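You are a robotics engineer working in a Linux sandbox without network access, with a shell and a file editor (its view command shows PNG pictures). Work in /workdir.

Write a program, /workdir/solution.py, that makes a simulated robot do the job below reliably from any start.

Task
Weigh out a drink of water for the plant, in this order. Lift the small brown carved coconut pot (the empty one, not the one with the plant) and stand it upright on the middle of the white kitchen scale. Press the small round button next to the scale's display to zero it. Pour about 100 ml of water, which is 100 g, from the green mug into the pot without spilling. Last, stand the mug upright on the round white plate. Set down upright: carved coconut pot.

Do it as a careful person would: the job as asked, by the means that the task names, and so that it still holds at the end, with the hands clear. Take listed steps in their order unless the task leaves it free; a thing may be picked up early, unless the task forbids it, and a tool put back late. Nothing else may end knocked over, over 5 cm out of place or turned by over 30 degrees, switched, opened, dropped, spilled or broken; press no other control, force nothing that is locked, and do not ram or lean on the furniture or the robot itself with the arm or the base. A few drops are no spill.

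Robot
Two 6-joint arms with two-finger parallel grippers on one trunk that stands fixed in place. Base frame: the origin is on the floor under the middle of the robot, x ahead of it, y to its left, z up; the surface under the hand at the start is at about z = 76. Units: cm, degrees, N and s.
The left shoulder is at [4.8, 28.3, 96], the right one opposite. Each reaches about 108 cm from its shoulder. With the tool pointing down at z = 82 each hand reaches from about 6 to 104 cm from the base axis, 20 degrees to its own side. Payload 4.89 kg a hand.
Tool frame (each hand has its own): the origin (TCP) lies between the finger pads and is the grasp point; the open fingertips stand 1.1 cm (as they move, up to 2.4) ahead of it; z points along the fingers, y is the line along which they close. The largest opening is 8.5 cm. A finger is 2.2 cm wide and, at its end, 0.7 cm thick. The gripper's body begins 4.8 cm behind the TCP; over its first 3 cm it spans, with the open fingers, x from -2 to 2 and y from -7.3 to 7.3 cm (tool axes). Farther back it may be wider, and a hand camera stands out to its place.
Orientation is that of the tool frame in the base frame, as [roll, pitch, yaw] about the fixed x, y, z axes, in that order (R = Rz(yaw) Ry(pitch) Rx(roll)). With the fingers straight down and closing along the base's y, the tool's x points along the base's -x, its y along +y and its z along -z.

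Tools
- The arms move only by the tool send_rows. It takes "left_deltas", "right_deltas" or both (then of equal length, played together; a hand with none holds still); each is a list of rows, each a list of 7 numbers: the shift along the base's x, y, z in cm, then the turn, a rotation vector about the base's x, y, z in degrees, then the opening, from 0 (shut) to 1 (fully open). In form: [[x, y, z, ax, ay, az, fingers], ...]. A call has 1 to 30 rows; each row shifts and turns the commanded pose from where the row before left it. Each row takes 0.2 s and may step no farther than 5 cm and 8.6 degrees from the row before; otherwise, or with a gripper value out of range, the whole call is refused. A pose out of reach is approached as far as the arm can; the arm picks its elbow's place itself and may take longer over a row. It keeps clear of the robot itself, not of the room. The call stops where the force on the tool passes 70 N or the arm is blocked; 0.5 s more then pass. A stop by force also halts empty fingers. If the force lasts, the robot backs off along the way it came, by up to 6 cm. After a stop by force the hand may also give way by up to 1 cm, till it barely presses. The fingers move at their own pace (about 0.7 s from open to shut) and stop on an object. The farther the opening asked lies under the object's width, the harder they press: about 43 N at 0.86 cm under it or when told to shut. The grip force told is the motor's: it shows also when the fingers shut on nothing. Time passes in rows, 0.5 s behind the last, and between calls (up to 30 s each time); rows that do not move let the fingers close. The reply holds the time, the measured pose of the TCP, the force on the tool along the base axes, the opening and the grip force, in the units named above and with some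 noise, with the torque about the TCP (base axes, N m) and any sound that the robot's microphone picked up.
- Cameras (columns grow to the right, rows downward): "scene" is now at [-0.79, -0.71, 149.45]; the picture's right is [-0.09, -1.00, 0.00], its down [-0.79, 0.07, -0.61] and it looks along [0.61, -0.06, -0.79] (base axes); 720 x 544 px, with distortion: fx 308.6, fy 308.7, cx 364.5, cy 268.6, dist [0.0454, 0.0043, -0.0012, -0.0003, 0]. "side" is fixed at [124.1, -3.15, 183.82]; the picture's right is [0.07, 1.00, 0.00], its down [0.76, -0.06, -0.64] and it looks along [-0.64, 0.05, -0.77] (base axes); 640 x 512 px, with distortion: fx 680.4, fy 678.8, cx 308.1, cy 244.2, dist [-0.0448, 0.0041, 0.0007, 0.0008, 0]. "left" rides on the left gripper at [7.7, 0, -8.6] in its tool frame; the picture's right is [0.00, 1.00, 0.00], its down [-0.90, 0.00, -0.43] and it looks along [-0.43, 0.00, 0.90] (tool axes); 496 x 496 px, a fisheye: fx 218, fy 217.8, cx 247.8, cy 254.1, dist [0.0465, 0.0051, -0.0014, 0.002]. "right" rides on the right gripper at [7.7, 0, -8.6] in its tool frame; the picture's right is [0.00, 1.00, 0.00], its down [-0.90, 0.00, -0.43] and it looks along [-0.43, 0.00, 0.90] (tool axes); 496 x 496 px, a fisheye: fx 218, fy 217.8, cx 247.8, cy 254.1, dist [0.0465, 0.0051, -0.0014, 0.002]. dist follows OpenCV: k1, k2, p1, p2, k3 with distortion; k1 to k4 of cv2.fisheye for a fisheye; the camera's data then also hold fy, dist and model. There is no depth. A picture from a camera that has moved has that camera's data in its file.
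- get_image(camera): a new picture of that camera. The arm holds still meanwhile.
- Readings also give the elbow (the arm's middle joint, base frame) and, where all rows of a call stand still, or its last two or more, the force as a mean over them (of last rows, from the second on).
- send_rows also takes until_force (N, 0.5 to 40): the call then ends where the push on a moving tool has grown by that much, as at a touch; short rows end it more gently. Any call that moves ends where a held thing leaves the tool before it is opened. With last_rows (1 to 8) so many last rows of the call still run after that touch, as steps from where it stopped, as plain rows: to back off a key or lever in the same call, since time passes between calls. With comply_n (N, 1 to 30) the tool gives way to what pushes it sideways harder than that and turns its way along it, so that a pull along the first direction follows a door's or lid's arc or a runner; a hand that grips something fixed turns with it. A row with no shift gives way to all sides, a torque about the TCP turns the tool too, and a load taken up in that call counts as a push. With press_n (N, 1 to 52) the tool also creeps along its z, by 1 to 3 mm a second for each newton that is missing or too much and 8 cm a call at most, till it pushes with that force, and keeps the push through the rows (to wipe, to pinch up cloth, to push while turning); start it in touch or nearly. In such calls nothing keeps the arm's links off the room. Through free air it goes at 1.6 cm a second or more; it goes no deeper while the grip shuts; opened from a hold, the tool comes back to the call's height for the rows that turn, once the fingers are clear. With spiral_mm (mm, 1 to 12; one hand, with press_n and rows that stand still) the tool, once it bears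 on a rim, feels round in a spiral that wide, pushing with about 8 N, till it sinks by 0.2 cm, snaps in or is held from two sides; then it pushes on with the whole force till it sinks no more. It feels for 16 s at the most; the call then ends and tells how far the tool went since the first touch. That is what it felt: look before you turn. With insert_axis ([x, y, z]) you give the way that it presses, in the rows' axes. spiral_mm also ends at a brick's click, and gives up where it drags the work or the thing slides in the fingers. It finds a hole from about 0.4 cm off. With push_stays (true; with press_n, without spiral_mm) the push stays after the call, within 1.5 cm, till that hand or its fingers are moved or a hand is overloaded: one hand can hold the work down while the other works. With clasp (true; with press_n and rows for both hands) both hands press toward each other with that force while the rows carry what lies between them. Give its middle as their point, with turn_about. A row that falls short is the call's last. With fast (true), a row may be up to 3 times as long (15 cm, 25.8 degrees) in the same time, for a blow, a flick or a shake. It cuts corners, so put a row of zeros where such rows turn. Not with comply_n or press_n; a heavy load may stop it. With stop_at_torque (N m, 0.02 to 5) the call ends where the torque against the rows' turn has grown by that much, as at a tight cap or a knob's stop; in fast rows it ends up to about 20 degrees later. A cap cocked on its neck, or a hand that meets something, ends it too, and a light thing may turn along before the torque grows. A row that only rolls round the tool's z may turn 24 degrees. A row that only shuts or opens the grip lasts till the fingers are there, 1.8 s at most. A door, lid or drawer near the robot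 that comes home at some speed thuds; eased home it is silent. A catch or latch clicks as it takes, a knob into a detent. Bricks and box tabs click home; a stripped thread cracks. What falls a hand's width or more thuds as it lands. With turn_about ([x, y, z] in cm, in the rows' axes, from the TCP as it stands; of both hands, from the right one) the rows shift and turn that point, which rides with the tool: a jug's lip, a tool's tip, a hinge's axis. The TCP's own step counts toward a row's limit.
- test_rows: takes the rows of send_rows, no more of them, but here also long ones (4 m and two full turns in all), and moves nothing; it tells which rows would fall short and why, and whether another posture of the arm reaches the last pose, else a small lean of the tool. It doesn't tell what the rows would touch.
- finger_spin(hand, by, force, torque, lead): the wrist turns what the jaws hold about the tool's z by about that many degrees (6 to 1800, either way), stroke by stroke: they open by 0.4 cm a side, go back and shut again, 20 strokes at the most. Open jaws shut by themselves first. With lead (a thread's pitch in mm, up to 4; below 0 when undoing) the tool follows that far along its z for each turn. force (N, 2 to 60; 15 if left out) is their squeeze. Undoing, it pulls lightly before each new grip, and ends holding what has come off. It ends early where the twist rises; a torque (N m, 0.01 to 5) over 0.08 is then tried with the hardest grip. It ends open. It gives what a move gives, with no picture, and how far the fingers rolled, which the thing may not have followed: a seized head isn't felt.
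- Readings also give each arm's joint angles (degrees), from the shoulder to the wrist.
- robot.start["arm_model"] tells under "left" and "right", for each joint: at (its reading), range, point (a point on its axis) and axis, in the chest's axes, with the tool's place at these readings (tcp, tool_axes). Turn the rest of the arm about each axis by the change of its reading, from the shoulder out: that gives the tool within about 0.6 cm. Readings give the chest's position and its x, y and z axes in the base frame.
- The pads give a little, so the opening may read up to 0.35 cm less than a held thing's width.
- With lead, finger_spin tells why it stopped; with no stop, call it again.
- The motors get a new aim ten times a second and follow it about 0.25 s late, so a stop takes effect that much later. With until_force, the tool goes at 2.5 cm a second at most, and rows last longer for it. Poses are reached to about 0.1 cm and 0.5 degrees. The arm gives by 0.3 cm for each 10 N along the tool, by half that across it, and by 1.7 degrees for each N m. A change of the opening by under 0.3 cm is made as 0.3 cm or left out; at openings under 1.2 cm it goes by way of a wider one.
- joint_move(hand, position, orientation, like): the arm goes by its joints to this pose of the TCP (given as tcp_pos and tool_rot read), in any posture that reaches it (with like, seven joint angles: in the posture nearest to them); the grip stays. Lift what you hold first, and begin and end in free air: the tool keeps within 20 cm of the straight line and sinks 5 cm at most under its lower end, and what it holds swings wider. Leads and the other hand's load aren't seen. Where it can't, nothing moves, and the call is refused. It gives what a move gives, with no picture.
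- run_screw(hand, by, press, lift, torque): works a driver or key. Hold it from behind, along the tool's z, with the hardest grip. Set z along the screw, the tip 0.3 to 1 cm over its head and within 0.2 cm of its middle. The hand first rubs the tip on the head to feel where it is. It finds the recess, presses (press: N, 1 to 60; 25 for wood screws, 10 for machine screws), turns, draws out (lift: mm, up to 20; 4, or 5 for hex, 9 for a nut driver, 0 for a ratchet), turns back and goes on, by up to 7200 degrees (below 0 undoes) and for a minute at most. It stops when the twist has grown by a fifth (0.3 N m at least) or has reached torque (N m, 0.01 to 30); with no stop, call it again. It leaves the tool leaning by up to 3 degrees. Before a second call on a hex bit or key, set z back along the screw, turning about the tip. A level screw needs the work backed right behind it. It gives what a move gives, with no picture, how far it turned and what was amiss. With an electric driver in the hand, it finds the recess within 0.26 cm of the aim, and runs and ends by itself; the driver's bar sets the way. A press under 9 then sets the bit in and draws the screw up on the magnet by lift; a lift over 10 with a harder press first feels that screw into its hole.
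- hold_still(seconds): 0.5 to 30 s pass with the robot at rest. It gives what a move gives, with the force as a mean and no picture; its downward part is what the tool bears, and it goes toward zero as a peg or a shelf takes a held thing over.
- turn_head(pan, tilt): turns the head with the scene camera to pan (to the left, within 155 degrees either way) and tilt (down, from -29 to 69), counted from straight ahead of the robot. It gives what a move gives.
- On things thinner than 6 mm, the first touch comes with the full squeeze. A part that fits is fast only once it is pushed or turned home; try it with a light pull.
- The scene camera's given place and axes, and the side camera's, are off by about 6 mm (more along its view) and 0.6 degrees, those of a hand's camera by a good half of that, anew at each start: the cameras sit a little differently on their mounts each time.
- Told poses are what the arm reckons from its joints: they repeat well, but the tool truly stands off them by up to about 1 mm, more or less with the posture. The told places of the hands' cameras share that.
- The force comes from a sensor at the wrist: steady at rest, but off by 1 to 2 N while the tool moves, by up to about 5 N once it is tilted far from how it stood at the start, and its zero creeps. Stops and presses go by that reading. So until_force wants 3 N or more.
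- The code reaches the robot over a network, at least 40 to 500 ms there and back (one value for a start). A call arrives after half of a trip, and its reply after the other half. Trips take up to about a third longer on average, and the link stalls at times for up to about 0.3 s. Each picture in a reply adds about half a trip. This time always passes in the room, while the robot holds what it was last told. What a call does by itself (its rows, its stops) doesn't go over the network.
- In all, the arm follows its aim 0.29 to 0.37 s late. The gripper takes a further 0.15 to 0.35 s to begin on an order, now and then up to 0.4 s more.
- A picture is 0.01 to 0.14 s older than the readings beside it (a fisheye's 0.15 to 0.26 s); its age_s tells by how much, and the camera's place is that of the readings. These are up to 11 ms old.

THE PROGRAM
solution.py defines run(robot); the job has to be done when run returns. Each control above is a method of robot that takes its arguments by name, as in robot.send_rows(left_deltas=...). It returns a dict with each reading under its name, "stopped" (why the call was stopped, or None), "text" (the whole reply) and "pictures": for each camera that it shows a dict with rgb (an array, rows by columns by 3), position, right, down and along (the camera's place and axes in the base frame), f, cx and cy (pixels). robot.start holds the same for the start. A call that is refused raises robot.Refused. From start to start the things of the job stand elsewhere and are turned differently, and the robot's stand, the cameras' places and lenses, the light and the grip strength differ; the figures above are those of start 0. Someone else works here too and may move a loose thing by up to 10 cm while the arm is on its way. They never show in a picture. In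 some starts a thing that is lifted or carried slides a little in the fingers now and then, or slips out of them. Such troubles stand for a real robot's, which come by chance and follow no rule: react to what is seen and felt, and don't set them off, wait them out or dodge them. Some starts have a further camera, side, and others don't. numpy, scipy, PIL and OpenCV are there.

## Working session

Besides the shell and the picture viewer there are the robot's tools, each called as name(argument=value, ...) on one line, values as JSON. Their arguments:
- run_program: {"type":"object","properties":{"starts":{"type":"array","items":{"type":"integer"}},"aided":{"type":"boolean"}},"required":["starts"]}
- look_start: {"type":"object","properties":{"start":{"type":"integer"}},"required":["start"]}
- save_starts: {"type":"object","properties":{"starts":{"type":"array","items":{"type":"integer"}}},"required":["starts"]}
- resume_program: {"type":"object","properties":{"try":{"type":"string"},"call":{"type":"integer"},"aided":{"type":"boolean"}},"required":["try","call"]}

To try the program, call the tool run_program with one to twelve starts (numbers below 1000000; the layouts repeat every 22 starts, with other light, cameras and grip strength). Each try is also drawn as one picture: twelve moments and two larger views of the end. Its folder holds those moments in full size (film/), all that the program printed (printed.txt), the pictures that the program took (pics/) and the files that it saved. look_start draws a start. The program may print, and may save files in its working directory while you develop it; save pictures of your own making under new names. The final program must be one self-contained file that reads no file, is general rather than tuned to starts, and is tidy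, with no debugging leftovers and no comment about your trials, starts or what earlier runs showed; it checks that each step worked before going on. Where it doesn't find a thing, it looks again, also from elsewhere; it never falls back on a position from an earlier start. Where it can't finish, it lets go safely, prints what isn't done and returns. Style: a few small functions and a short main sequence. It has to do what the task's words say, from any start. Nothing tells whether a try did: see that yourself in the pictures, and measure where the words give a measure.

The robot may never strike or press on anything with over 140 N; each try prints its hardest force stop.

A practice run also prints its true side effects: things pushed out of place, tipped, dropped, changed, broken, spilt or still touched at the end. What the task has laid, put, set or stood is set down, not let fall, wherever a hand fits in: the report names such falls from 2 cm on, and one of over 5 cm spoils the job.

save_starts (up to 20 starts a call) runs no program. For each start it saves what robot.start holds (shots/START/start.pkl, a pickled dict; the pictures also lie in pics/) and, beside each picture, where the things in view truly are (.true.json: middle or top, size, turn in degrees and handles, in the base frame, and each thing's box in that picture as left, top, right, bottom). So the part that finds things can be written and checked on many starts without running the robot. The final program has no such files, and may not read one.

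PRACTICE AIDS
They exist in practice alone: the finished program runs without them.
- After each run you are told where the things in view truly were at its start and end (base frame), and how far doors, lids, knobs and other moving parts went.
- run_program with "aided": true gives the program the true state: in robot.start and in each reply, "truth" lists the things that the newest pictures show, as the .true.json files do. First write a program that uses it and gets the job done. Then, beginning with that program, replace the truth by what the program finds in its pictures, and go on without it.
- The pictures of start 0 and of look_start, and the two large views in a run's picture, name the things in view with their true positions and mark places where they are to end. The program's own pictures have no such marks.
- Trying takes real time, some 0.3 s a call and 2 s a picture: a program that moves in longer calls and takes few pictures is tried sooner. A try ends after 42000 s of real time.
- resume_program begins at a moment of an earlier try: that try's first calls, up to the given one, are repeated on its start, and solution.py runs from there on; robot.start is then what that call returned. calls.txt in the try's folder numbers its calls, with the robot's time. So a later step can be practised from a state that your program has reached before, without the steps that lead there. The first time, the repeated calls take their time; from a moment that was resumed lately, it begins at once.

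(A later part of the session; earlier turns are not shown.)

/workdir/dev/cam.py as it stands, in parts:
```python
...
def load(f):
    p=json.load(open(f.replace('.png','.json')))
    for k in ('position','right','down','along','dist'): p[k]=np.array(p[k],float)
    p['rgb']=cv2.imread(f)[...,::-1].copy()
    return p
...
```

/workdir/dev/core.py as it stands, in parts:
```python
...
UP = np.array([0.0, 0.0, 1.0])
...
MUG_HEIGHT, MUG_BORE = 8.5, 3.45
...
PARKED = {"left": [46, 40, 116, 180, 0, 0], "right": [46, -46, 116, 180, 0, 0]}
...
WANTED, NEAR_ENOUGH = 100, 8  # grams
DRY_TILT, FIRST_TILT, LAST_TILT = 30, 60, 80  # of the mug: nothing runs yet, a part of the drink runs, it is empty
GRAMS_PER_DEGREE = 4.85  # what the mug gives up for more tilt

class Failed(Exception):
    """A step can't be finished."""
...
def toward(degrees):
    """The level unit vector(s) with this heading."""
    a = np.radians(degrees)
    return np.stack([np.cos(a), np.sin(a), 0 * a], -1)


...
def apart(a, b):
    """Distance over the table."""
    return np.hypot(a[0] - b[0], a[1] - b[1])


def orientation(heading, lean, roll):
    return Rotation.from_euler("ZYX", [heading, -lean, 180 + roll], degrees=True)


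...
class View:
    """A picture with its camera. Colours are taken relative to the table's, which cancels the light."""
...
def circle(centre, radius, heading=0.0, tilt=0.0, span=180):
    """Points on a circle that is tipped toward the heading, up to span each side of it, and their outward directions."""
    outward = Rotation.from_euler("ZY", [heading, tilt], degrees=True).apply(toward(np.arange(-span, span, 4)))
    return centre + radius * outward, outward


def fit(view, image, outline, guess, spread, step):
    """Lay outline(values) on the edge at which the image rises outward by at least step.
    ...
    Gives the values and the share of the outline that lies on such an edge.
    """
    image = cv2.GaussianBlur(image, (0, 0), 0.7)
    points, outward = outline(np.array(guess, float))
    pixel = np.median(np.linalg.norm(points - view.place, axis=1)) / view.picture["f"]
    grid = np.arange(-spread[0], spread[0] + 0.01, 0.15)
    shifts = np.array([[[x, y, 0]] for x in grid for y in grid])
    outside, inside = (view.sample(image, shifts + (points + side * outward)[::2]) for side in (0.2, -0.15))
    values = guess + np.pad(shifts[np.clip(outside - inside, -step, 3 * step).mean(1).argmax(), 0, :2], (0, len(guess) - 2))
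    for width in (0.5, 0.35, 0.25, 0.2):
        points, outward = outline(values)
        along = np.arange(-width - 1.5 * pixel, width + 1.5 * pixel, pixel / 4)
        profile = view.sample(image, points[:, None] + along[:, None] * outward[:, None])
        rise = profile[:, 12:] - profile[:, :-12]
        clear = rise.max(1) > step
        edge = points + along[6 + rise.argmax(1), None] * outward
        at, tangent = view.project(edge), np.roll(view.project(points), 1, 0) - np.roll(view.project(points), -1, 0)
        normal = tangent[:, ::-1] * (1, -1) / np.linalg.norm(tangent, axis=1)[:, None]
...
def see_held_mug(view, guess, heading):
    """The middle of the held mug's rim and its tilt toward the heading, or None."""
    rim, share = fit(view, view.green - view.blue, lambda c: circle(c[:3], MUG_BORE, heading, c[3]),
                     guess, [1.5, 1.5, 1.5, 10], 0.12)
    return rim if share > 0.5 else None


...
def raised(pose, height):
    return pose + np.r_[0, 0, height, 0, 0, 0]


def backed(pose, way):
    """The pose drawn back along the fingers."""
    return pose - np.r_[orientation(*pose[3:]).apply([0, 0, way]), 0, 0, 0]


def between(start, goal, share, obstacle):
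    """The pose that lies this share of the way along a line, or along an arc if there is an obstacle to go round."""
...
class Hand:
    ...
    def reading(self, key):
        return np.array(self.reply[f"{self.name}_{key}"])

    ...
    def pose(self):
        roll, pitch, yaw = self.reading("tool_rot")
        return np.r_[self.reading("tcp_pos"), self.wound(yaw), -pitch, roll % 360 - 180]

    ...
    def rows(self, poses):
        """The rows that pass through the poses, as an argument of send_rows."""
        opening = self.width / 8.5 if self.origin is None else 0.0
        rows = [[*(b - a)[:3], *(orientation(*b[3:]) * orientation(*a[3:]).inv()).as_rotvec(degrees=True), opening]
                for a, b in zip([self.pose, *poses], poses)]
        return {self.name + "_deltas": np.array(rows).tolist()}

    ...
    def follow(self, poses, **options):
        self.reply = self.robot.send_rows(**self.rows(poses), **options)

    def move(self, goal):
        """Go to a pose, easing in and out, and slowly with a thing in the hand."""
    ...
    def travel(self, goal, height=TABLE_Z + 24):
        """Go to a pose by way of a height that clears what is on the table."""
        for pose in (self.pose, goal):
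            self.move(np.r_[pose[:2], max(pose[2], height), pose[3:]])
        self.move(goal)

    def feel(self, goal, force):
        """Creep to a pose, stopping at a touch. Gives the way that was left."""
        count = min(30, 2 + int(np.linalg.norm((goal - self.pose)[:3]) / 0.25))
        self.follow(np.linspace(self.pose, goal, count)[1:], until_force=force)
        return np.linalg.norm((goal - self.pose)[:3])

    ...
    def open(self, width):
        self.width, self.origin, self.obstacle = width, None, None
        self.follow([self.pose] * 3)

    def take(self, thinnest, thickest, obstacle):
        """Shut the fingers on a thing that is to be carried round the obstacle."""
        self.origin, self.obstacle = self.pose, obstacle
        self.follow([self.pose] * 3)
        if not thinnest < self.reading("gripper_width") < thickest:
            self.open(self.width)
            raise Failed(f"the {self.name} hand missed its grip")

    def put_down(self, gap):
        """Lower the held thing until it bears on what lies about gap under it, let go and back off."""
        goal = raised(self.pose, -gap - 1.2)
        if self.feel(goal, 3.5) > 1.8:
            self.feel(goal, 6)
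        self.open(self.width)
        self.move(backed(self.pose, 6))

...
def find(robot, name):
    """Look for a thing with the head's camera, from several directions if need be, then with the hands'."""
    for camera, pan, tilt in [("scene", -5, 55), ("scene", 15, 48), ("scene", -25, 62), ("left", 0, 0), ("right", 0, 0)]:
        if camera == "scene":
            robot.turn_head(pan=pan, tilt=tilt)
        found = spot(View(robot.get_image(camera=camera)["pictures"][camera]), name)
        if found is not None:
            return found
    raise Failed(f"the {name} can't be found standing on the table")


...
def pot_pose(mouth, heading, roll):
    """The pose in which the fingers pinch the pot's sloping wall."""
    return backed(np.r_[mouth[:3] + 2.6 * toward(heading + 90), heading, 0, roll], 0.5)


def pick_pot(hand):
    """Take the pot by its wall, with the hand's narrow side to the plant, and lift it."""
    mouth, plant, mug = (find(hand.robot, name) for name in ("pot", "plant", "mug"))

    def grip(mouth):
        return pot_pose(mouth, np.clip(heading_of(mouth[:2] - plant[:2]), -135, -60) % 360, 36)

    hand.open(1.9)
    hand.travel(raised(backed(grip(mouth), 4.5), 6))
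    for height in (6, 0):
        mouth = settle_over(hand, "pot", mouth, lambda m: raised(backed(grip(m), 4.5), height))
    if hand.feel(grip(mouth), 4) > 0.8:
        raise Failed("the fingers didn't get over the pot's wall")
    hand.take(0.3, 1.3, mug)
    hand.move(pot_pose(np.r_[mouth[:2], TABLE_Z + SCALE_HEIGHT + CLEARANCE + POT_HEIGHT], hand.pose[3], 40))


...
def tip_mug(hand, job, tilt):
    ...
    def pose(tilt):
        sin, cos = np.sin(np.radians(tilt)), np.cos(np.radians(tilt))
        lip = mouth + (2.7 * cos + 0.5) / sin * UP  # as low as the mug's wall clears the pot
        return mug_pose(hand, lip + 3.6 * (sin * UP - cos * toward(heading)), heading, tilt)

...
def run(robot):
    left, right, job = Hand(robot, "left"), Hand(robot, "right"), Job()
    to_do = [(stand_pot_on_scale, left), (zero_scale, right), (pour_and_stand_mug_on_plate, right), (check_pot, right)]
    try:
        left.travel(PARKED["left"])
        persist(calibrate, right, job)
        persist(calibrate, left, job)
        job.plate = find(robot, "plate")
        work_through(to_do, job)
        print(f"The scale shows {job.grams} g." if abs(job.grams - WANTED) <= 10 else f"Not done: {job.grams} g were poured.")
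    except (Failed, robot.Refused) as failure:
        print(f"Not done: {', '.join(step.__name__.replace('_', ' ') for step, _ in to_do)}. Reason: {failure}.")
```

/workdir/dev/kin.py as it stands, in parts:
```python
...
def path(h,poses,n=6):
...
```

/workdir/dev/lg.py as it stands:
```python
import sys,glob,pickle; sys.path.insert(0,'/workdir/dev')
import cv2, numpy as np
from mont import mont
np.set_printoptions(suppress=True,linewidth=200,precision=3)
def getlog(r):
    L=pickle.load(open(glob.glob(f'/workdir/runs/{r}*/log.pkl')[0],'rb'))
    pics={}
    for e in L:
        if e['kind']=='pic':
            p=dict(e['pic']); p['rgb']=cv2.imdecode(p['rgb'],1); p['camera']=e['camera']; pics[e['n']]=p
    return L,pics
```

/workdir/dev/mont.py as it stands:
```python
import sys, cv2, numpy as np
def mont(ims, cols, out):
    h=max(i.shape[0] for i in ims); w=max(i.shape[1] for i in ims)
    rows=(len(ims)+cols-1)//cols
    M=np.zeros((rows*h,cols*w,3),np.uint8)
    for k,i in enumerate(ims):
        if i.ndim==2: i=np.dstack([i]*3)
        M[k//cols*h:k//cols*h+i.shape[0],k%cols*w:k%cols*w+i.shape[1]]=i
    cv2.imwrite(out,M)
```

resume_program(try="020_start118", call=64, aided=true)

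```text
start 118: the program ran to its end; ended at 120 s after 14 calls; force stops 0; side effects: none; picture: runs/023_start118/film.png
truly, at the start (base frame, cm): carved coconut bowl middle [63.8, 15.2, 82.3], turned 180.0 degrees; kitchen scale pan top [66.8, -10.0, 77.8], turned -90.0 degrees; kitchen scale tare button middle [56.4, -15.5, 77.9], slid to -0.0 (shut 0.0, open 0.2); mug middle [44.3, 2.5, 80.3], turned 172.0 degrees; dessert plate middle [50.4, -38.8, 77.0], turned 14.0 degrees; jade plant middle [61.0, 27.5, 85.4], turned 180.0 degrees
truly, at the end (base frame, cm): carved coconut bowl middle [66.9, -9.8, 83.7], turned -173.0 degrees; kitchen scale pan top [66.8, -10.0, 77.8], turned -90.0 degrees; kitchen scale tare button middle [56.4, -15.5, 77.9], slid to -0.0 (shut 0.0, open 0.2); mug middle [44.3, 2.5, 80.3], turned 172.0 degrees; dessert plate middle [50.4, -38.8, 77.0], turned 14.0 degrees; kitchen scale middle [65.0, -10.0, 76.9], turned -90.0 degrees; glass table mat middle [70.0, 22.3, 76.2], turned 180.0 degrees; lighter middle [73.6, 23.5, 76.9], turned -138.0 degrees; jade plant middle [61.0, 27.5, 85.4], turned 180.0 degrees
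truly, parts that move: kitchen scale tare button slides from 0 (shut) to 2 (open) mm: -0 at the start, -0 to -0 on the way, -0 at the end
left 0.10840388465182435
in  [ 65.8  15.6  88.8 280.7  -0.   35.9] w 1.85 F [-2.2  0.4 -0.5] pot [array([63.8, 15.2, 82.3])] [-1.97 -0.4  -6.51] None
shut  [ 65.8  15.6  88.8 280.7   0.1  36.5] w 0.64 F [-2.1  0.4 -0.3] pot [array([63.4, 15.2, 82.5])] [-2.36 -0.41 -6.26] None
up  [ 65.8  15.6  91.4 280.7  -0.   39.6] w 0.64 F [-1.6  0.3 -2.8] pot [array([63.8, 15.3, 85.1])] [-2.03 -0.3  -6.31] None
over  [ 69.   -9.2  91.4 289.8   0.1  40. ] w 0.64 F [-1.4  0.7 -2.1] pot [array([67. , -9.9, 85.1])] [-1.96 -0.65 -6.33] None
down  [ 65.3 -10.5  94.8 289.7   0.2  40.1] w 1.88 F [-1.5  0.4 -1.6] pot [array([66.9, -9.8, 83.7])] [  1.6    0.69 -11.05] None
```

```bash
cd /workdir/dev; cat > drv4.py <<'EOF'

def tr(robot, hand, tag):
    p = robot.get_image(camera="left"); t = p["truth"]; t = t["things"] if isinstance(t, dict) else t
    c = [np.array(x["centre"]) for x in t if "coconut" in x["name"]]
    print(tag, hand.reply["time"], hand.pose.round(1), 'w', hand.reading("gripper_width"), 'F', hand.reading("contact_force"), 'pot', c, (c[0] - hand.pose[:3]).round(2) if c else None, hand.reply.get("stopped"))
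def run(robot):
    np.set_printoptions(suppress=True)
    hand = Hand(robot, "left"); hand.width = 1.9; hand.origin = hand.pose; hand.obstacle = np.array([44.3, 2.5, 84.5])
    print(robot.start["time"])
    start = hand.pose; goal = pot_pose(np.array([66.8, -10, 91]), 290, 40)
    for k in range(6):
        hand.follow([between(start, goal, (3 * k + j) / 18, hand.obstacle) for j in (1, 2, 3)])
        tr(robot, hand, k)
        if hand.reply["stopped"]: break
EOF
cat core.py drv4.py > ../solution.py
```

```text
(no output)
```

resume_program(try="020_start118", call=67, aided=true)

```text
start 118: the program ran to its end; ended at 116 s after 12 calls; force stops 0; side effects: coconut lantern is still touched; picture: runs/024_start118/film.png
truly, at the start (base frame, cm): carved coconut bowl middle [63.8, 15.2, 82.3], turned 180.0 degrees; kitchen scale pan top [66.8, -10.0, 77.8], turned -90.0 degrees; kitchen scale tare button middle [56.4, -15.5, 77.9], slid to -0.0 (shut 0.0, open 0.2); mug middle [44.3, 2.5, 80.3], turned 172.0 degrees; dessert plate middle [50.4, -38.8, 77.0], turned 14.0 degrees; jade plant middle [61.0, 27.5, 85.4], turned 180.0 degrees
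truly, at the end (base frame, cm): carved coconut bowl middle [67.0, -9.9, 85.0], turned -172.0 degrees; kitchen scale pan top [66.8, -10.0, 77.8], turned -90.0 degrees; kitchen scale tare button middle [56.4, -15.5, 77.9], slid to -0.0 (shut 0.0, open 0.2); mug middle [44.3, 2.5, 80.3], turned 172.0 degrees; dessert plate middle [50.4, -38.8, 77.0], turned 14.0 degrees; kitchen scale middle [65.0, -10.0, 76.9], turned -90.0 degrees; glass table mat middle [70.0, 22.3, 76.2], turned 180.0 degrees; lighter middle [73.6, 23.5, 76.9], turned -138.0 degrees; jade plant middle [61.0, 27.5, 85.4], turned 180.0 degrees
truly, parts that move: kitchen scale tare button slides from 0 (shut) to 2 (open) mm: -0 at the start, -0 to -0 on the way, -0 at the end
106.2
0 107.6 [ 68.   11.9  91.4 282.2   0.2  40.1] w 0.64 F [-2.2  1.  -2.3] pot [array([66.1, 11.5, 85.1])] [-1.93 -0.4  -6.32] None
1 109.2 [ 69.6   8.1  91.4 283.7   0.1  40. ] w 0.64 F [-2.3  1.2 -1.9] pot [array([67.6,  7.6, 85.1])] [-1.97 -0.47 -6.33] None
2 110.8 [ 70.5   3.8  91.3 285.2   0.1  40.1] w 0.64 F [-1.9  1.5 -2.2] pot [array([68.6,  3.3, 85. ])] [-1.9  -0.53 -6.3 ] None
3 112.4 [ 70.7  -0.5  91.4 286.8   0.4  39.9] w 0.64 F [-1.7  0.6 -1.6] pot [array([68.8, -1.1, 85.1])] [-1.9  -0.6  -6.29] None
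4 114.0 [ 70.2  -4.9  91.4 288.4  -0.2  40.1] w 0.64 F [-1.6  1.1 -2.3] pot [array([68.3, -5.5, 85.1])] [-1.89 -0.62 -6.35] None
5 115.6 [ 68.9  -9.2  91.3 290.3   0.1  40. ] w 0.64 F [-1.5  0.9 -2.1] pot [array([67. , -9.9, 85. ])] [-1.93 -0.65 -6.31] None
```

```bash
cd /workdir/dev; python - <<'EOF'
from lg import *
L,P=getlog('020_start118')
C=[e for e in L if e['kind']=='call' and e['n']==19 and e['call']=='send_rows']
rows=C[3]['args']['left_deltas']; print(np.array(rows).round(2)[:10]); print(C[3]['text'][-400:])
s=open('drv4.py').read()
s=s[:s.index('    start = hand.pose')]+f'''    hand.reply = robot.send_rows(left_deltas={rows!r})
    tr(robot, hand, 'a'); hand.reply = robot.hold_still(seconds=2); tr(robot, hand, 'b')
'''
open('drv5.py','w').write(s)
EOF
cat core.py drv5.py > ../solution.py
```

```text
[[ 0.23 -0.3   0.    0.    0.    0.15  0.  ]
 [ 0.46 -0.62  0.    0.01  0.    0.29  0.  ]
 [ 0.65 -0.97  0.    0.01  0.    0.44  0.  ]
 [ 0.79 -1.35  0.    0.02  0.    0.59  0.  ]
 [ 0.7  -1.41  0.    0.02  0.    0.59  0.  ]
 [ 0.61 -1.46  0.    0.02  0.    0.59  0.  ]
 [ 0.52 -1.51  0.    0.02  0.    0.59  0.  ]
 [ 0.42 -1.55  0.    0.02  0.    0.59  0.  ]
 [ 0.32 -1.59  0.    0.02  0.    0.59  0.  ]
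 [ 0.21 -1.62  0.    0.02  0.    0.59  0.  ]]
 0.0
right_joint angles: [-25.2, -15.4, 0.0, 100.7, 85.5, 90.1, -24.8]
right_elbow: [-3.87, -36.6, 136.99]
left joints allow a turn about the tool's z of: [300.0, -50.0]
chest position: [0.0, 0.01, 96.01]
chest axes: [[1.0, 0.0, 0.0], [0.0, 1.0, 0.0], [0.0, 0.0, 1.0]]
head pan, tilt: [-5.1, 55.0]
stopped in row 9 (left hand): the held thing left the tool; the commanded pose is now the measured one
```

resume_program(try="020_start118", call=67, aided=true)

```text
start 118: the program ran to its end; ended at 114 s after 4 calls; force stops 0; side effects: coconut lantern is still touched; picture: runs/025_start118/film.png
truly, at the start (base frame, cm): carved coconut bowl middle [63.8, 15.2, 82.3], turned 180.0 degrees; kitchen scale pan top [66.8, -10.0, 77.8], turned -90.0 degrees; kitchen scale tare button middle [56.4, -15.5, 77.9], slid to -0.0 (shut 0.0, open 0.2); mug middle [44.3, 2.5, 80.3], turned 172.0 degrees; dessert plate middle [50.4, -38.8, 77.0], turned 14.0 degrees; jade plant middle [61.0, 27.5, 85.4], turned 180.0 degrees
truly, at the end (base frame, cm): carved coconut bowl middle [67.0, -9.8, 85.1], turned -174.0 degrees; kitchen scale pan top [66.8, -10.0, 77.8], turned -90.0 degrees; kitchen scale tare button middle [56.4, -15.5, 77.9], slid to -0.0 (shut 0.0, open 0.2); mug middle [44.3, 2.5, 80.3], turned 172.0 degrees; dessert plate middle [50.4, -38.8, 77.0], turned 14.0 degrees; kitchen scale middle [65.0, -10.0, 76.9], turned -90.0 degrees; glass table mat middle [70.0, 22.3, 76.2], turned 180.0 degrees; lighter middle [73.6, 23.5, 76.9], turned -138.0 degrees; jade plant middle [61.0, 27.5, 85.4], turned 180.0 degrees
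truly, parts that move: kitchen scale tare button slides from 0 (shut) to 2 (open) mm: -0 at the start, -0 to -0 on the way, -0 at the end
106.2
a 110.8 [ 68.9  -9.2  91.5 290.1  -0.   40.1] w 0.56 F [-1.6  1.  -2.3] pot [array([67. , -9.8, 85.1])] [-1.89 -0.61 -6.36] None
b 113.6 [ 68.9  -9.2  91.4 290.1   0.1  40.1] w 0.56 F [-1.2  0.8 -2.5] pot [array([67. , -9.8, 85.1])] [-1.9  -0.62 -6.32] None
```

```bash
cd /workdir/dev; cat > grips.py <<'EOF'
from lg import *
import re,os
for d in sorted(sum([glob.glob(f'/workdir/runs/{r}_*') for r in sys.argv[1:]],[])):
    if not os.path.exists(d+'/log.pkl'): continue
    L=pickle.load(open(d+'/log.pkl','rb'))
    pw=[];mf=[];pf=[];leans=[]
    for e in L:
        if e['kind']=='call' and e['call']!='test_rows':
            g=lambda k: float(re.search(k+r': ([-\d.]+)',e['text']).group(1))
            if g('left_grasp_force')>5 and g('left_gripper_width')<1.5: pw.append(g('left_gripper_width')); pf.append(g('left_grasp_force'))
            if g('right_grasp_force')>5 and g('right_gripper_width')>6: mf.append(g('right_grasp_force'))
        if e['kind']=='hold': leans.append(round(e['new'][1]))
    print(os.path.basename(d),'potF',round(np.median(pf)) if pf else None,'w',*pw,'| mugF',round(np.median(mf)) if mf else None,*leans)
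EOF
python grips.py 015 018 020
```

```text
015_start56 potF 32 w 0.63 0.63 0.63 0.63 0.63 0.63 | mugF 33 24 24 22 17 15 14
015_start57 potF 40 w 0.71 0.71 0.71 0.71 0.71 0.71 0.71 | mugF None
015_start58 potF 27 w 0.48 0.48 0.48 0.48 0.48 0.48 0.48 | mugF 28 25 24 25 25 25 25
015_start59 potF 20 w 0.73 0.73 0.73 0.73 0.73 0.73 0.73 | mugF 20 26 26 25 26 25 26
015_start60 potF 38 w 0.71 0.71 0.64 0.64 0.64 0.64 0.64 0.64 | mugF 37 26 26 26 26 25 19
015_start61 potF 20 w 0.65 0.48 0.48 0.48 0.48 0.48 0.48 | mugF None
015_start62 potF 25 w 0.64 0.64 0.64 0.64 0.64 0.64 0.64 | mugF 25 25 25 25 25 25 26
015_start63 potF 30 w 0.47 0.47 0.47 0.47 0.47 0.47 0.47 | mugF 32 26 26 25 26 26 27
015_start64 potF 36 w 0.61 0.61 0.61 0.61 0.61 0.61 0.61 | mugF 37 25 25 25 26 25 26
015_start65 potF 41 w 0.56 0.56 0.56 0.56 0.56 0.56 0.56 | mugF None
018_start56 potF 32 w 0.63 0.63 0.63 0.63 0.63 0.48 | mugF 33 24 24 24 24 21 17 17 17 15 15
018_start57 potF 40 w 0.68 0.68 0.68 0.68 0.68 0.68 | mugF 40 25 24 25 26 26 25 25 25
018_start61 potF 21 w 0.68 0.68 0.54 0.54 0.54 0.54 | mugF 21 25 26 26 26 26 22 22 22
018_start65 potF 42 w 0.68 0.68 0.68 0.68 0.68 0.68 | mugF 42 26 26 25 26 26 26 26 26
020_start110 potF 32 w 0.67 0.67 0.67 0.67 0.67 0.67 | mugF 30 25 25 18 19 19 19 16 15
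020_start111 potF 28 w 0.68 0.68 0.68 0.68 0.68 0.68 | mugF 27 25 25 25 25 25 25 25 26
020_start112 potF 20 w 0.61 0.61 0.43 0.43 0.43 | mugF 19 25 25 24 25 24 25 25 25
020_start113 potF 43 w 0.69 0.69 0.69 0.69 0.69 0.69 | mugF 43 25 25 25 26 25 26 25 25
020_start114 potF 38 w 0.57 0.57 0.57 0.57 0.57 | mugF 38 25 25 21 21 21 21 21 18
020_start115 potF 28 w 0.49 0.49 0.49 0.49 0.49 0.49 | mugF 30 26 26 25 25 25 25 25 26
020_start116 potF 39 w 0.51 0.51 0.51 0.51 0.51 | mugF 40 25 25 24 25 25 26 25 26
020_start117 potF 35 w 0.64 0.64 0.64 0.64 0.64 | mugF 36 25 24 24 25 24 25 24 24
020_start118 potF 38 w 0.64 0.64 0.0 | mugF None
020_start119 potF 24 w 0.43 0.43 0.43 0.43 0.43 | mugF 27 25 24 24 26 25 26 25 25
020_start120 potF 34 w 0.73 0.73 0.73 0.73 0.73 0.73 | mugF 34 26 26 26 26 26 26 26 26
020_start121 potF 20 w 0.71 0.71 0.71 0.71 0.71 0.71 | mugF 18 26 26 22 22 25 26 18 12 12 12 12 12 12 11
```

```bash
cd /workdir/dev; cat > drv6.py <<'EOF'

DEPTH, ROLL, CROLL, OPEN, RR = -0.5, 36, 40, 1.9, 2.6
def things(robot):
    t = robot.get_image(camera="left")["truth"]; t = t["things"] if isinstance(t, dict) else t
    return {x["name"]: np.array(x.get("centre") or x.get("top")) for x in t}
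def run(robot):
    np.set_printoptions(suppress=True, precision=2)
    hand, right = Hand(robot, "left"), Hand(robot, "right")
    right.travel(PARKED["right"])
    def pp(mouth, heading, roll): return backed(np.r_[mouth[:3] + RR * toward(heading + 90), heading, 0, roll], -DEPTH)
    def pot():
        return things(robot).get("carved coconut bowl")
    def offset():
        return orientation(hand.pose[3], 0, 0).inv().apply(pot() - hand.pose[:3])
    home = pot(); scale = things(robot)["kitchen scale pan"]; out = []
    hand.open(OPEN); hand.travel(raised(backed(pp(home + 5.9 * UP, 282, ROLL), 5.5), 3))
    for cycle in range(12):
        for _ in range(2):
            c = pot()
            hand.move(backed(pp(c + 5.9 * UP, 282, ROLL), 4.5 + DEPTH))
        if c[2] < 81.5: out.append('TIPPED'); break
        left = hand.feel(pp(c + 5.9 * UP, 282, ROLL), 4)
        hand.take(0.2, 1.6, None)
        try:
            hand.move(pp(np.r_[c[:2], 91], 282, CROLL)); o = offset(); w = hand.reading("gripper_width")
            if cycle == 0: out.append(f'left {left:.2f} w {w} F {hand.reading("grasp_force")} off {o}')
            for goal in (scale, home):
                hand.move(pp(np.r_[goal[:2], 91], 282, CROLL)); o2 = offset(); w2 = hand.reading("gripper_width")
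                if np.linalg.norm(o2 - o) > 0.17 or abs(w2 - w) > 0.05: out.append(f'c{cycle} d{o2 - o} w {w}>{w2}')
                o, w = o2, w2
            hand.put_down(2.8)
        except Failed as e:
            out.append(f'c{cycle} LOST {hand.reply["stopped"][-70:-40]} {hand.pose[:3]}'); hand.open(OPEN); hand.move(raised(hand.pose, 8)); robot.hold_still(seconds=2)
            c = pot()
            if c is None or c[2] < 81.5: out.append('TIPPED'); break
    print(cycle + 1, 'cycles;', '; '.join(out))
EOF
cat core.py drv6.py > ../solution.py
```

```text
(no output)
```

run_program(starts=[118,56,121,114], aided=true)

```text
start 118: the program ran to its end; ended at 323 s after 171 calls; force stops 0; side effects: none; picture: runs/026_start118/film.png
truly, at the start (base frame, cm): carved coconut bowl middle [63.8, 15.2, 82.3], turned 180.0 degrees; kitchen scale pan top [66.8, -10.0, 77.8], turned -90.0 degrees; kitchen scale tare button middle [56.4, -15.5, 77.9], slid to -0.0 (shut 0.0, open 0.2); mug middle [44.3, 2.5, 80.3], turned 172.0 degrees; dessert plate middle [50.4, -38.8, 77.0], turned 14.0 degrees; jade plant middle [61.0, 27.5, 85.4], turned 180.0 degrees
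truly, at the end (base frame, cm): carved coconut bowl middle [67.3, 15.8, 82.3], turned 170.0 degrees; kitchen scale pan top [66.8, -10.0, 77.8], turned -90.0 degrees; kitchen scale tare button middle [56.4, -15.5, 77.9], slid to -0.0 (shut 0.0, open 0.2); mug middle [44.3, 2.5, 80.3], turned 172.0 degrees; dessert plate middle [50.4, -38.8, 77.0], turned 14.0 degrees; jade plant middle [61.0, 27.5, 85.4], turned 180.0 degrees; glass table mat middle [70.0, 22.3, 76.2], turned 180.0 degrees; lighter middle [73.6, 23.5, 76.9], turned -138.0 degrees; kitchen scale middle [65.0, -10.0, 76.9], turned -90.0 degrees
truly, parts that move: kitchen scale tare button slides from 0 (shut) to 2 (open) mm: -0 at the start, -0 to -0 on the way, -0 at the end
12 cycles; left 0.11 w 0.67 F 38.9 off [0.01 1.98 6.23]; c0 d[-0.06  0.02  0.07] w 0.67>0.56; c0 d[-0.25 -0.02  0.01] w 0.56>0.48; c1 d[-0.09  0.03  0.08] w 0.53>0.45; c2 d[ 0.19 -0.32  0.27] w 0.45>0.45; c8 d[ 0.07 -0.21  0.31] w 0.45>0.45; c11 LOST e held thing left the tool; th [66.29 15.69 91.39]

start 56: the program ran to its end; ended at 391 s after 174 calls; force stops 0; side effects: none; picture: runs/026_start56/film.png
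truly, at the start (base frame, cm): carved coconut bowl middle [63.8, 15.2, 82.3], turned 180.0 degrees; kitchen scale pan top [66.8, -10.0, 77.8], turned -90.0 degrees; kitchen scale tare button middle [56.4, -15.5, 77.9], slid to -0.0 (shut 0.0, open 0.2); mug middle [30.8, -3.6, 80.3], turned 177.0 degrees; dessert plate middle [54.0, -37.9, 77.0], turned 55.0 degrees; jade plant middle [61.0, 27.5, 85.4], turned 180.0 degrees; glass table mat middle [70.0, 22.3, 76.2], turned 180.0 degrees; lighter middle [73.6, 23.5, 76.9], turned -138.0 degrees; kitchen scale middle [65.0, -10.0, 76.9], turned -90.0 degrees
truly, at the end (base frame, cm): carved coconut bowl middle [64.0, 15.3, 82.3], turned 169.0 degrees; kitchen scale pan top [66.8, -10.0, 77.8], turned -90.0 degrees; kitchen scale tare button middle [56.4, -15.5, 77.9], slid to -0.0 (shut 0.0, open 0.2); mug middle [30.8, -3.6, 80.3], turned 177.0 degrees; dessert plate middle [54.0, -37.9, 77.0], turned 55.0 degrees; jade plant middle [61.0, 27.5, 85.4], turned 180.0 degrees; glass table mat middle [70.0, 22.3, 76.2], turned 180.0 degrees; lighter middle [73.6, 23.5, 76.9], turned -138.0 degrees; kitchen scale middle [65.0, -10.0, 76.9], turned -90.0 degrees
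truly, parts that move: kitchen scale tare button slides from 0 (shut) to 2 (open) mm: -0 at the start, -0 to -0 on the way, -0 at the end
12 cycles; left 0.19 w 0.61 F 31.9 off [-0.16  1.98  6.37]; c1 d[-0.18  0.04 -0.06] w 0.61>0.53; c2 d[ 0.02 -0.22  0.23] w 0.53>0.44; c2 d[-0.02 -0.05  0.25] w 0.44>0.44; c6 d[ 0.09 -0.48  0.61] w 0.44>0.44; c8 d[ 0.14 -0.36  0.59] w 0.44>0.44; c10 d[ 0.1  -0.22  0.42] w 0.44>0.44

start 121: the program ran to its end; ended at 300 s after 166 calls; force stops 0; side effects: none; picture: runs/026_start121/film.png
truly, at the start (base frame, cm): carved coconut bowl middle [63.8, 20.2, 82.3], turned 180.0 degrees; kitchen scale pan top [66.8, -5.0, 77.8], turned -90.0 degrees; kitchen scale tare button middle [56.4, -10.5, 77.9], slid to -0.0 (shut 0.0, open 0.2); mug middle [31.6, 9.7, 80.3], turned 93.0 degrees; dessert plate middle [38.0, -22.2, 77.0], turned 27.0 degrees; jade plant middle [61.0, 32.5, 85.4], turned 180.0 degrees; glass table mat middle [70.0, 27.3, 76.2], turned 180.0 degrees; lighter middle [73.6, 28.5, 76.9], turned -138.0 degrees; kitchen scale middle [65.0, -5.0, 76.9], turned -90.0 degrees
truly, at the end (base frame, cm): carved coconut bowl middle [66.4, 20.8, 82.3], turned 170.0 degrees; kitchen scale pan top [66.8, -5.0, 77.8], turned -90.0 degrees; kitchen scale tare button middle [56.4, -10.5, 77.9], slid to -0.0 (shut 0.0, open 0.2); mug middle [31.6, 9.7, 80.3], turned 93.0 degrees; dessert plate middle [38.0, -22.2, 77.0], turned 27.0 degrees; jade plant middle [61.0, 32.5, 85.4], turned 180.0 degrees; glass table mat middle [70.0, 27.3, 76.2], turned 180.0 degrees; lighter middle [73.6, 28.5, 76.9], turned -138.0 degrees; kitchen scale middle [65.0, -5.0, 76.9], turned -90.0 degrees
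truly, parts that move: kitchen scale tare button slides from 0 (shut) to 2 (open) mm: -0 at the start, -0 to -0 on the way, -0 at the end
12 cycles; left 0.15 w 0.65 F 19.3 off [-0.13  2.03  6.28]; c0 d[-0.15  0.09 -0.05] w 0.65>0.54; c2 d[-0.14  0.16 -0.01] w 0.44>0.44; c5 d[ 0.1  -0.33  0.33] w 0.48>0.44; c5 d[-0.16  0.07  0.06] w 0.44>0.44; c6 d[-0.13 -0.45  0.51] w 0.44>0.44; c8 LOST e held thing left the tool; th [65.97 20.91 91.35]; c9 d[-0.07 -0.46  0.65] w 0.44>0.44; c11 LOST e held thing left the tool; th [66.25 20.85 91.4 ]

start 114: the program ran to its end; ended at 332 s after 172 calls; force stops 0; side effects: none; picture: runs/026_start114/film.png
truly, at the start (base frame, cm): carved coconut bowl middle [58.8, 20.2, 82.3], turned 180.0 degrees; kitchen scale pan top [61.8, -5.0, 77.8], turned -90.0 degrees; kitchen scale tare button middle [51.4, -10.5, 77.9], slid to -0.0 (shut 0.0, open 0.2); mug middle [30.0, 8.8, 80.3], turned -46.0 degrees; dessert plate middle [35.4, -34.0, 77.0], turned -88.0 degrees; jade plant middle [56.0, 32.5, 85.4], turned 180.0 degrees; kitchen scale middle [60.0, -5.0, 76.9], turned -90.0 degrees; glass table mat middle [65.0, 27.3, 76.2], turned 180.0 degrees; lighter middle [68.6, 28.5, 76.9], turned -138.0 degrees
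truly, at the end (base frame, cm): carved coconut bowl middle [59.1, 20.2, 82.3], turned 170.0 degrees; kitchen scale pan top [61.8, -5.0, 77.8], turned -90.0 degrees; kitchen scale tare button middle [51.4, -10.5, 77.9], slid to -0.0 (shut 0.0, open 0.2); mug middle [30.0, 8.8, 80.3], turned -46.0 degrees; dessert plate middle [35.4, -34.0, 77.0], turned -88.0 degrees; jade plant middle [56.0, 32.5, 85.4], turned 180.0 degrees; glass table mat middle [65.0, 27.3, 76.2], turned 180.0 degrees; lighter middle [68.6, 28.5, 76.9], turned -138.0 degrees; kitchen scale middle [60.0, -5.0, 76.9], turned -90.0 degrees
truly, parts that move: kitchen scale tare button slides from 0 (shut) to 2 (open) mm: -0 at the start, -0 to -0 on the way, -0 at the end
12 cycles; left 0.28 w 0.65 F 39.2 off [-0.04  2.03  6.35]; c1 d[-0.15 -0.06 -0.01] w 0.57>0.46; c3 d[ 0.04 -0.28  0.31] w 0.46>0.46; c5 LOST e held thing left the tool; th [62.14 13.46 91.42]; c6 d[-0.   -0.01 -0.05] w 0.53>0.46
```

```bash
cd /workdir/dev; sed -i 's/^DEPTH, ROLL, CROLL, OPEN, RR = .*/DEPTH, ROLL, CROLL, OPEN, RR = 0.9, 27, 32, 2.3, 2.9/; s/ or abs(w2 - w) > 0.05//; s/range(12)/range(16)/' drv6.py; cat core.py drv6.py > ../solution.py
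```

```text
(no output)
```

run_program(starts=[118,56,121,114], aided=true)

```text
start 118: the program ran to its end; ended at 455 s after 231 calls; force stops 0; side effects: none; picture: runs/027_start118/film.png
truly, at the start (base frame, cm): carved coconut bowl middle [63.8, 15.2, 82.3], turned 180.0 degrees; kitchen scale pan top [66.8, -10.0, 77.8], turned -90.0 degrees; kitchen scale tare button middle [56.4, -15.5, 77.9], slid to -0.0 (shut 0.0, open 0.2); mug middle [44.3, 2.5, 80.3], turned 172.0 degrees; dessert plate middle [50.4, -38.8, 77.0], turned 14.0 degrees; jade plant middle [61.0, 27.5, 85.4], turned 180.0 degrees
truly, at the end (base frame, cm): carved coconut bowl middle [64.0, 15.3, 82.3], turned 170.0 degrees; kitchen scale pan top [66.8, -10.0, 77.8], turned -90.0 degrees; kitchen scale tare button middle [56.4, -15.5, 77.9], slid to -0.0 (shut 0.0, open 0.2); mug middle [44.3, 2.5, 80.3], turned 172.0 degrees; dessert plate middle [50.4, -38.8, 77.0], turned 14.0 degrees; jade plant middle [61.0, 27.5, 85.4], turned 180.0 degrees; glass table mat middle [70.0, 22.3, 76.2], turned 180.0 degrees; lighter middle [73.6, 23.5, 76.9], turned -138.0 degrees; kitchen scale middle [65.0, -10.0, 76.9], turned -90.0 degrees
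truly, parts that move: kitchen scale tare button slides from 0 (shut) to 2 (open) mm: -0 at the start, -0 to -0 on the way, -0 at the end
16 cycles; left 0.13 w 0.45 F 36.3 off [0.04 2.78 6.32]; c1 d[-0.17 -0.18 -0.03] w 1.15>1.12; c2 d[-0.13 -0.09  0.07] w 1.12>1.09

start 56: the program ran to its end; ended at 536 s after 231 calls; force stops 0; side effects: none; picture: runs/027_start56/film.png
truly, at the start (base frame, cm): carved coconut bowl middle [63.8, 15.2, 82.3], turned 180.0 degrees; kitchen scale pan top [66.8, -10.0, 77.8], turned -90.0 degrees; kitchen scale tare button middle [56.4, -15.5, 77.9], slid to -0.0 (shut 0.0, open 0.2); mug middle [30.8, -3.6, 80.3], turned 177.0 degrees; dessert plate middle [54.0, -37.9, 77.0], turned 55.0 degrees; jade plant middle [61.0, 27.5, 85.4], turned 180.0 degrees; glass table mat middle [70.0, 22.3, 76.2], turned 180.0 degrees; lighter middle [73.6, 23.5, 76.9], turned -138.0 degrees; kitchen scale middle [65.0, -10.0, 76.9], turned -90.0 degrees
truly, at the end (base frame, cm): carved coconut bowl middle [64.2, 15.3, 82.3], turned 170.0 degrees; kitchen scale pan top [66.8, -10.0, 77.8], turned -90.0 degrees; kitchen scale tare button middle [56.4, -15.5, 77.9], slid to -0.0 (shut 0.0, open 0.2); mug middle [30.8, -3.6, 80.3], turned 177.0 degrees; dessert plate middle [54.0, -37.9, 77.0], turned 55.0 degrees; jade plant middle [61.0, 27.5, 85.4], turned 180.0 degrees; glass table mat middle [70.0, 22.3, 76.2], turned 180.0 degrees; lighter middle [73.6, 23.5, 76.9], turned -138.0 degrees; kitchen scale middle [65.0, -10.0, 76.9], turned -90.0 degrees
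truly, parts that move: kitchen scale tare button slides from 0 (shut) to 2 (open) mm: -0 at the start, -0 to -0 on the way, -0 at the end
16 cycles; left 0.13 w 1.15 F 32.6 off [0.12 2.9  5.26]; c3 d[0.14 0.07 0.32] w 0.97>0.63; c3 d[-0.19 -0.    0.11] w 0.63>0.48; c8 d[-0.12  0.09  0.12] w 0.8>0.8; c8 d[ 0.05 -0.03  0.18] w 0.8>0.63; c15 d[ 0.05 -0.1   0.15] w 0.67>0.67

start 121: the program ran to its end; ended at 191 s after 102 calls; force stops 0; side effects: coconut lantern tipped; picture: runs/027_start121/film.png
truly, at the start (base frame, cm): carved coconut bowl middle [63.8, 20.2, 82.3], turned 180.0 degrees; kitchen scale pan top [66.8, -5.0, 77.8], turned -90.0 degrees; kitchen scale tare button middle [56.4, -10.5, 77.9], slid to -0.0 (shut 0.0, open 0.2); mug middle [31.6, 9.7, 80.3], turned 93.0 degrees; dessert plate middle [38.0, -22.2, 77.0], turned 27.0 degrees; jade plant middle [61.0, 32.5, 85.4], turned 180.0 degrees; glass table mat middle [70.0, 27.3, 76.2], turned 180.0 degrees; lighter middle [73.6, 28.5, 76.9], turned -138.0 degrees; kitchen scale middle [65.0, -5.0, 76.9], turned -90.0 degrees
truly, at the end (base frame, cm): carved coconut bowl middle [67.2, 7.3, 80.9], turned 154.0 degrees; kitchen scale pan top [66.8, -5.0, 77.8], turned -90.0 degrees; kitchen scale tare button middle [56.4, -10.5, 77.9], slid to -0.0 (shut 0.0, open 0.2); mug middle [31.6, 9.7, 80.3], turned 93.0 degrees; dessert plate middle [38.0, -22.2, 77.0], turned 27.0 degrees; kitchen scale middle [65.0, -5.0, 76.9], turned -90.0 degrees; glass table mat middle [70.0, 27.3, 76.2], turned 180.0 degrees; jade plant middle [61.0, 32.5, 85.4], turned 180.0 degrees; lighter middle [73.6, 28.5, 76.9], turned -138.0 degrees
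truly, parts that move: kitchen scale tare button slides from 0 (shut) to 2 (open) mm: -0 at the start, -0 to -0 on the way, -0 at the end
7 cycles; left 0.16 w 0.99 F 19.8 off [-0.03  2.87  5.36]; c1 d[-0.17 -0.11  0.12] w 0.85>0.71; c2 d[ 0.01 -0.11  0.22] w 0.82>0.68; c3 d[ 0.02 -0.07  0.25] w 0.75>0.68; c4 d[-0.01 -0.1   0.22] w 0.82>0.65; c6 LOST e held thing left the tool; th [69.19  4.89 90.24]; TIPPED

start 114: the program ran to its end; ended at 467 s after 231 calls; force stops 0; side effects: none; picture: runs/027_start114/film.png
truly, at the start (base frame, cm): carved coconut bowl middle [58.8, 20.2, 82.3], turned 180.0 degrees; kitchen scale pan top [61.8, -5.0, 77.8], turned -90.0 degrees; kitchen scale tare button middle [51.4, -10.5, 77.9], slid to -0.0 (shut 0.0, open 0.2); mug middle [30.0, 8.8, 80.3], turned -46.0 degrees; dessert plate middle [35.4, -34.0, 77.0], turned -88.0 degrees; jade plant middle [56.0, 32.5, 85.4], turned 180.0 degrees; kitchen scale middle [60.0, -5.0, 76.9], turned -90.0 degrees; glass table mat middle [65.0, 27.3, 76.2], turned 180.0 degrees; lighter middle [68.6, 28.5, 76.9], turned -138.0 degrees
truly, at the end (base frame, cm): carved coconut bowl middle [59.1, 20.4, 82.3], turned 172.0 degrees; kitchen scale pan top [61.8, -5.0, 77.8], turned -90.0 degrees; kitchen scale tare button middle [51.4, -10.5, 77.9], slid to -0.0 (shut 0.0, open 0.2); mug middle [30.0, 8.8, 80.3], turned -46.0 degrees; dessert plate middle [35.4, -34.0, 77.0], turned -88.0 degrees; jade plant middle [56.0, 32.5, 85.4], turned 180.0 degrees; glass table mat middle [65.0, 27.3, 76.2], turned 180.0 degrees; lighter middle [68.6, 28.5, 76.9], turned -138.0 degrees; kitchen scale middle [60.0, -5.0, 76.9], turned -90.0 degrees
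truly, parts that move: kitchen scale tare button slides from 0 (shut) to 2 (open) mm: -0 at the start, -0 to -0 on the way, -0 at the end
16 cycles; left 0.19 w 1.06 F 40.0 off [-0.02  2.91  5.39]; c4 d[-0.1  -0.06  0.22] w 0.8>0.65; c5 d[ 0.06 -0.16  0.05] w 0.65>0.65; c8 d[0.07 0.01 0.25] w 0.87>0.61; c15 d[ 0.13 -0.08  0.29] w 0.84>0.72
```

```bash
cd /workdir/dev; python - <<'EOF'
s=open('core.py').read()
def rep(a,b):
    global s
    assert s.count(a)==1,(s.count(a),a)
    s=s.replace(a,b)
rep('''        lip = mouth + (2.7 * cos + 0.5) / sin * UP  # as low as the mug's wall clears the pot
''','''        lip = mouth + np.interp(tilt, *LIP_HEIGHTS) * UP
''')
rep('''GRAMS_PER_DEGREE = 4.85''','''LIP_HEIGHTS = [30, 48, 60, 80], [8.5, 3.1, 2.1, 1.0]  # over the pot, by tilt: as low as the mug's wall safely clears it
GRAMS_PER_DEGREE = 4.85''')
rep('''    rim, share = fit(view, view.green - view.blue, lambda c: circle(c[:3], MUG_BORE, heading, c[3]),
                     guess, [1.5, 1.5, 1.5, 10], 0.12)
    return rim if share > 0.5 else None
''','''    for sunk, swung in [(0, 0), (0, 15), (1.7, 0)]:
        rim, share = fit(view, view.green - view.blue, lambda c: circle(c[:3], MUG_BORE, heading, c[3]),
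                         guess - [0, 0, sunk, swung], [1.5, 1.5, 1.5, 10], 0.12)
        if share > 0.6:
            return rim
    return None
''')
rep('''    hand.open(1.9)
''','''    if apart(mouth, plant) < 9:
        raise Failed("the pot can't be told from the plant's")
    hand.open(1.9)
''')
rep('''    """Points on a circle that is tipped toward the heading, up to span each side of it, and their outward directions."""''','''    """Points on a circle tipped toward the heading, up to span each side of it, and their outward directions."""''')
rep('''    values = guess + np.pad(shifts[np.clip(outside - inside, -step, 3 * step).mean(1).argmax(), 0, :2], (0, len(guess) - 2))
''','''    shift = shifts[np.clip(outside - inside, -step, 3 * step).mean(1).argmax(), 0, :2]
    values = guess + np.pad(shift, (0, len(guess) - 2))
''')
rep('''    for camera, pan, tilt in [("scene", -5, 55), ("scene", 15, 48), ("scene", -25, 62), ("left", 0, 0), ("right", 0, 0)]:
        if camera == "scene":
            robot.turn_head(pan=pan, tilt=tilt)
''','''    for camera, *head in [("scene", -5, 55), ("scene", 15, 48), ("scene", -25, 62), ("left",), ("right",)]:
        if head:
            robot.turn_head(pan=head[0], tilt=head[1])
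''')
rep('''        print(f"The scale shows {job.grams} g." if abs(job.grams - WANTED) <= 10 else f"Not done: {job.grams} g were poured.")
''','''        print("Done:" if abs(job.grams - WANTED) <= 10 else "Not done:", f"the pot holds {job.grams} g of water.")
''')
open('core.py','w').write(s)
EOF
awk 'length>120' core.py; python - <<'EOF'
from lg import *
import core
for r,ns in (('018_start56',(31,32)),('020_start121',(36,39,50,53)),('020_start110',(36,48))):
    L,P=getlog(r)
    for e in L:
        if e['kind']=='hold' and e['n'] in ns:
            v=core.View(P[e['n']],e['mount']); pose=e['pose']; turn=core.orientation(*pose[3:]); off,lean=e['old']
            rim=core.see_held_mug(v,np.r_[pose[:3]+turn.apply(off),lean-pose[4]],pose[3])
            print(r,e['n'],None if rim is None else (turn.inv().apply(rim[:3]-pose[:3]),round(pose[4]+rim[3],1)))
sh=[]
for d in glob.glob('/workdir/runs/0[12][058]_*/log.pkl'):
    sh+=[e['share'] for e in pickle.load(open(d,'rb')) if e['kind']=='hold']
print(np.sort(sh)[:8])
EOF
cat core.py debug.py > ../solution.py
```

```text
018_start56 31 (array([ 1.056,  0.039, -2.352]), np.float64(24.1))
018_start56 32 (array([ 0.443,  0.058, -0.584]), np.float64(23.3))
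020_start121 36 (array([ 1.036, -0.039, -2.412]), np.float64(22.2))
020_start121 39 (array([-0.34 , -0.084, -2.265]), np.float64(1.6))
020_start121 50 (array([ 0.548, -0.082, -2.427]), np.float64(18.1))
020_start121 53 (array([ 0.209, -0.102, -2.307]), np.float64(12.2))
020_start110 36 (array([ 0.604, -0.086, -2.053]), np.float64(18.5))
020_start110 48 (array([ 0.249, -0.091, -1.737]), np.float64(15.6))
[0.322 0.356 0.733 0.733 0.744 0.744 0.744 0.756]
```

```bash
cd /workdir/dev; sed -i 's/        if share > 0.6:$/        if share > 0.55:/' core.py; cat core.py debug.py > ../solution.py
```

```text
(no output)
```

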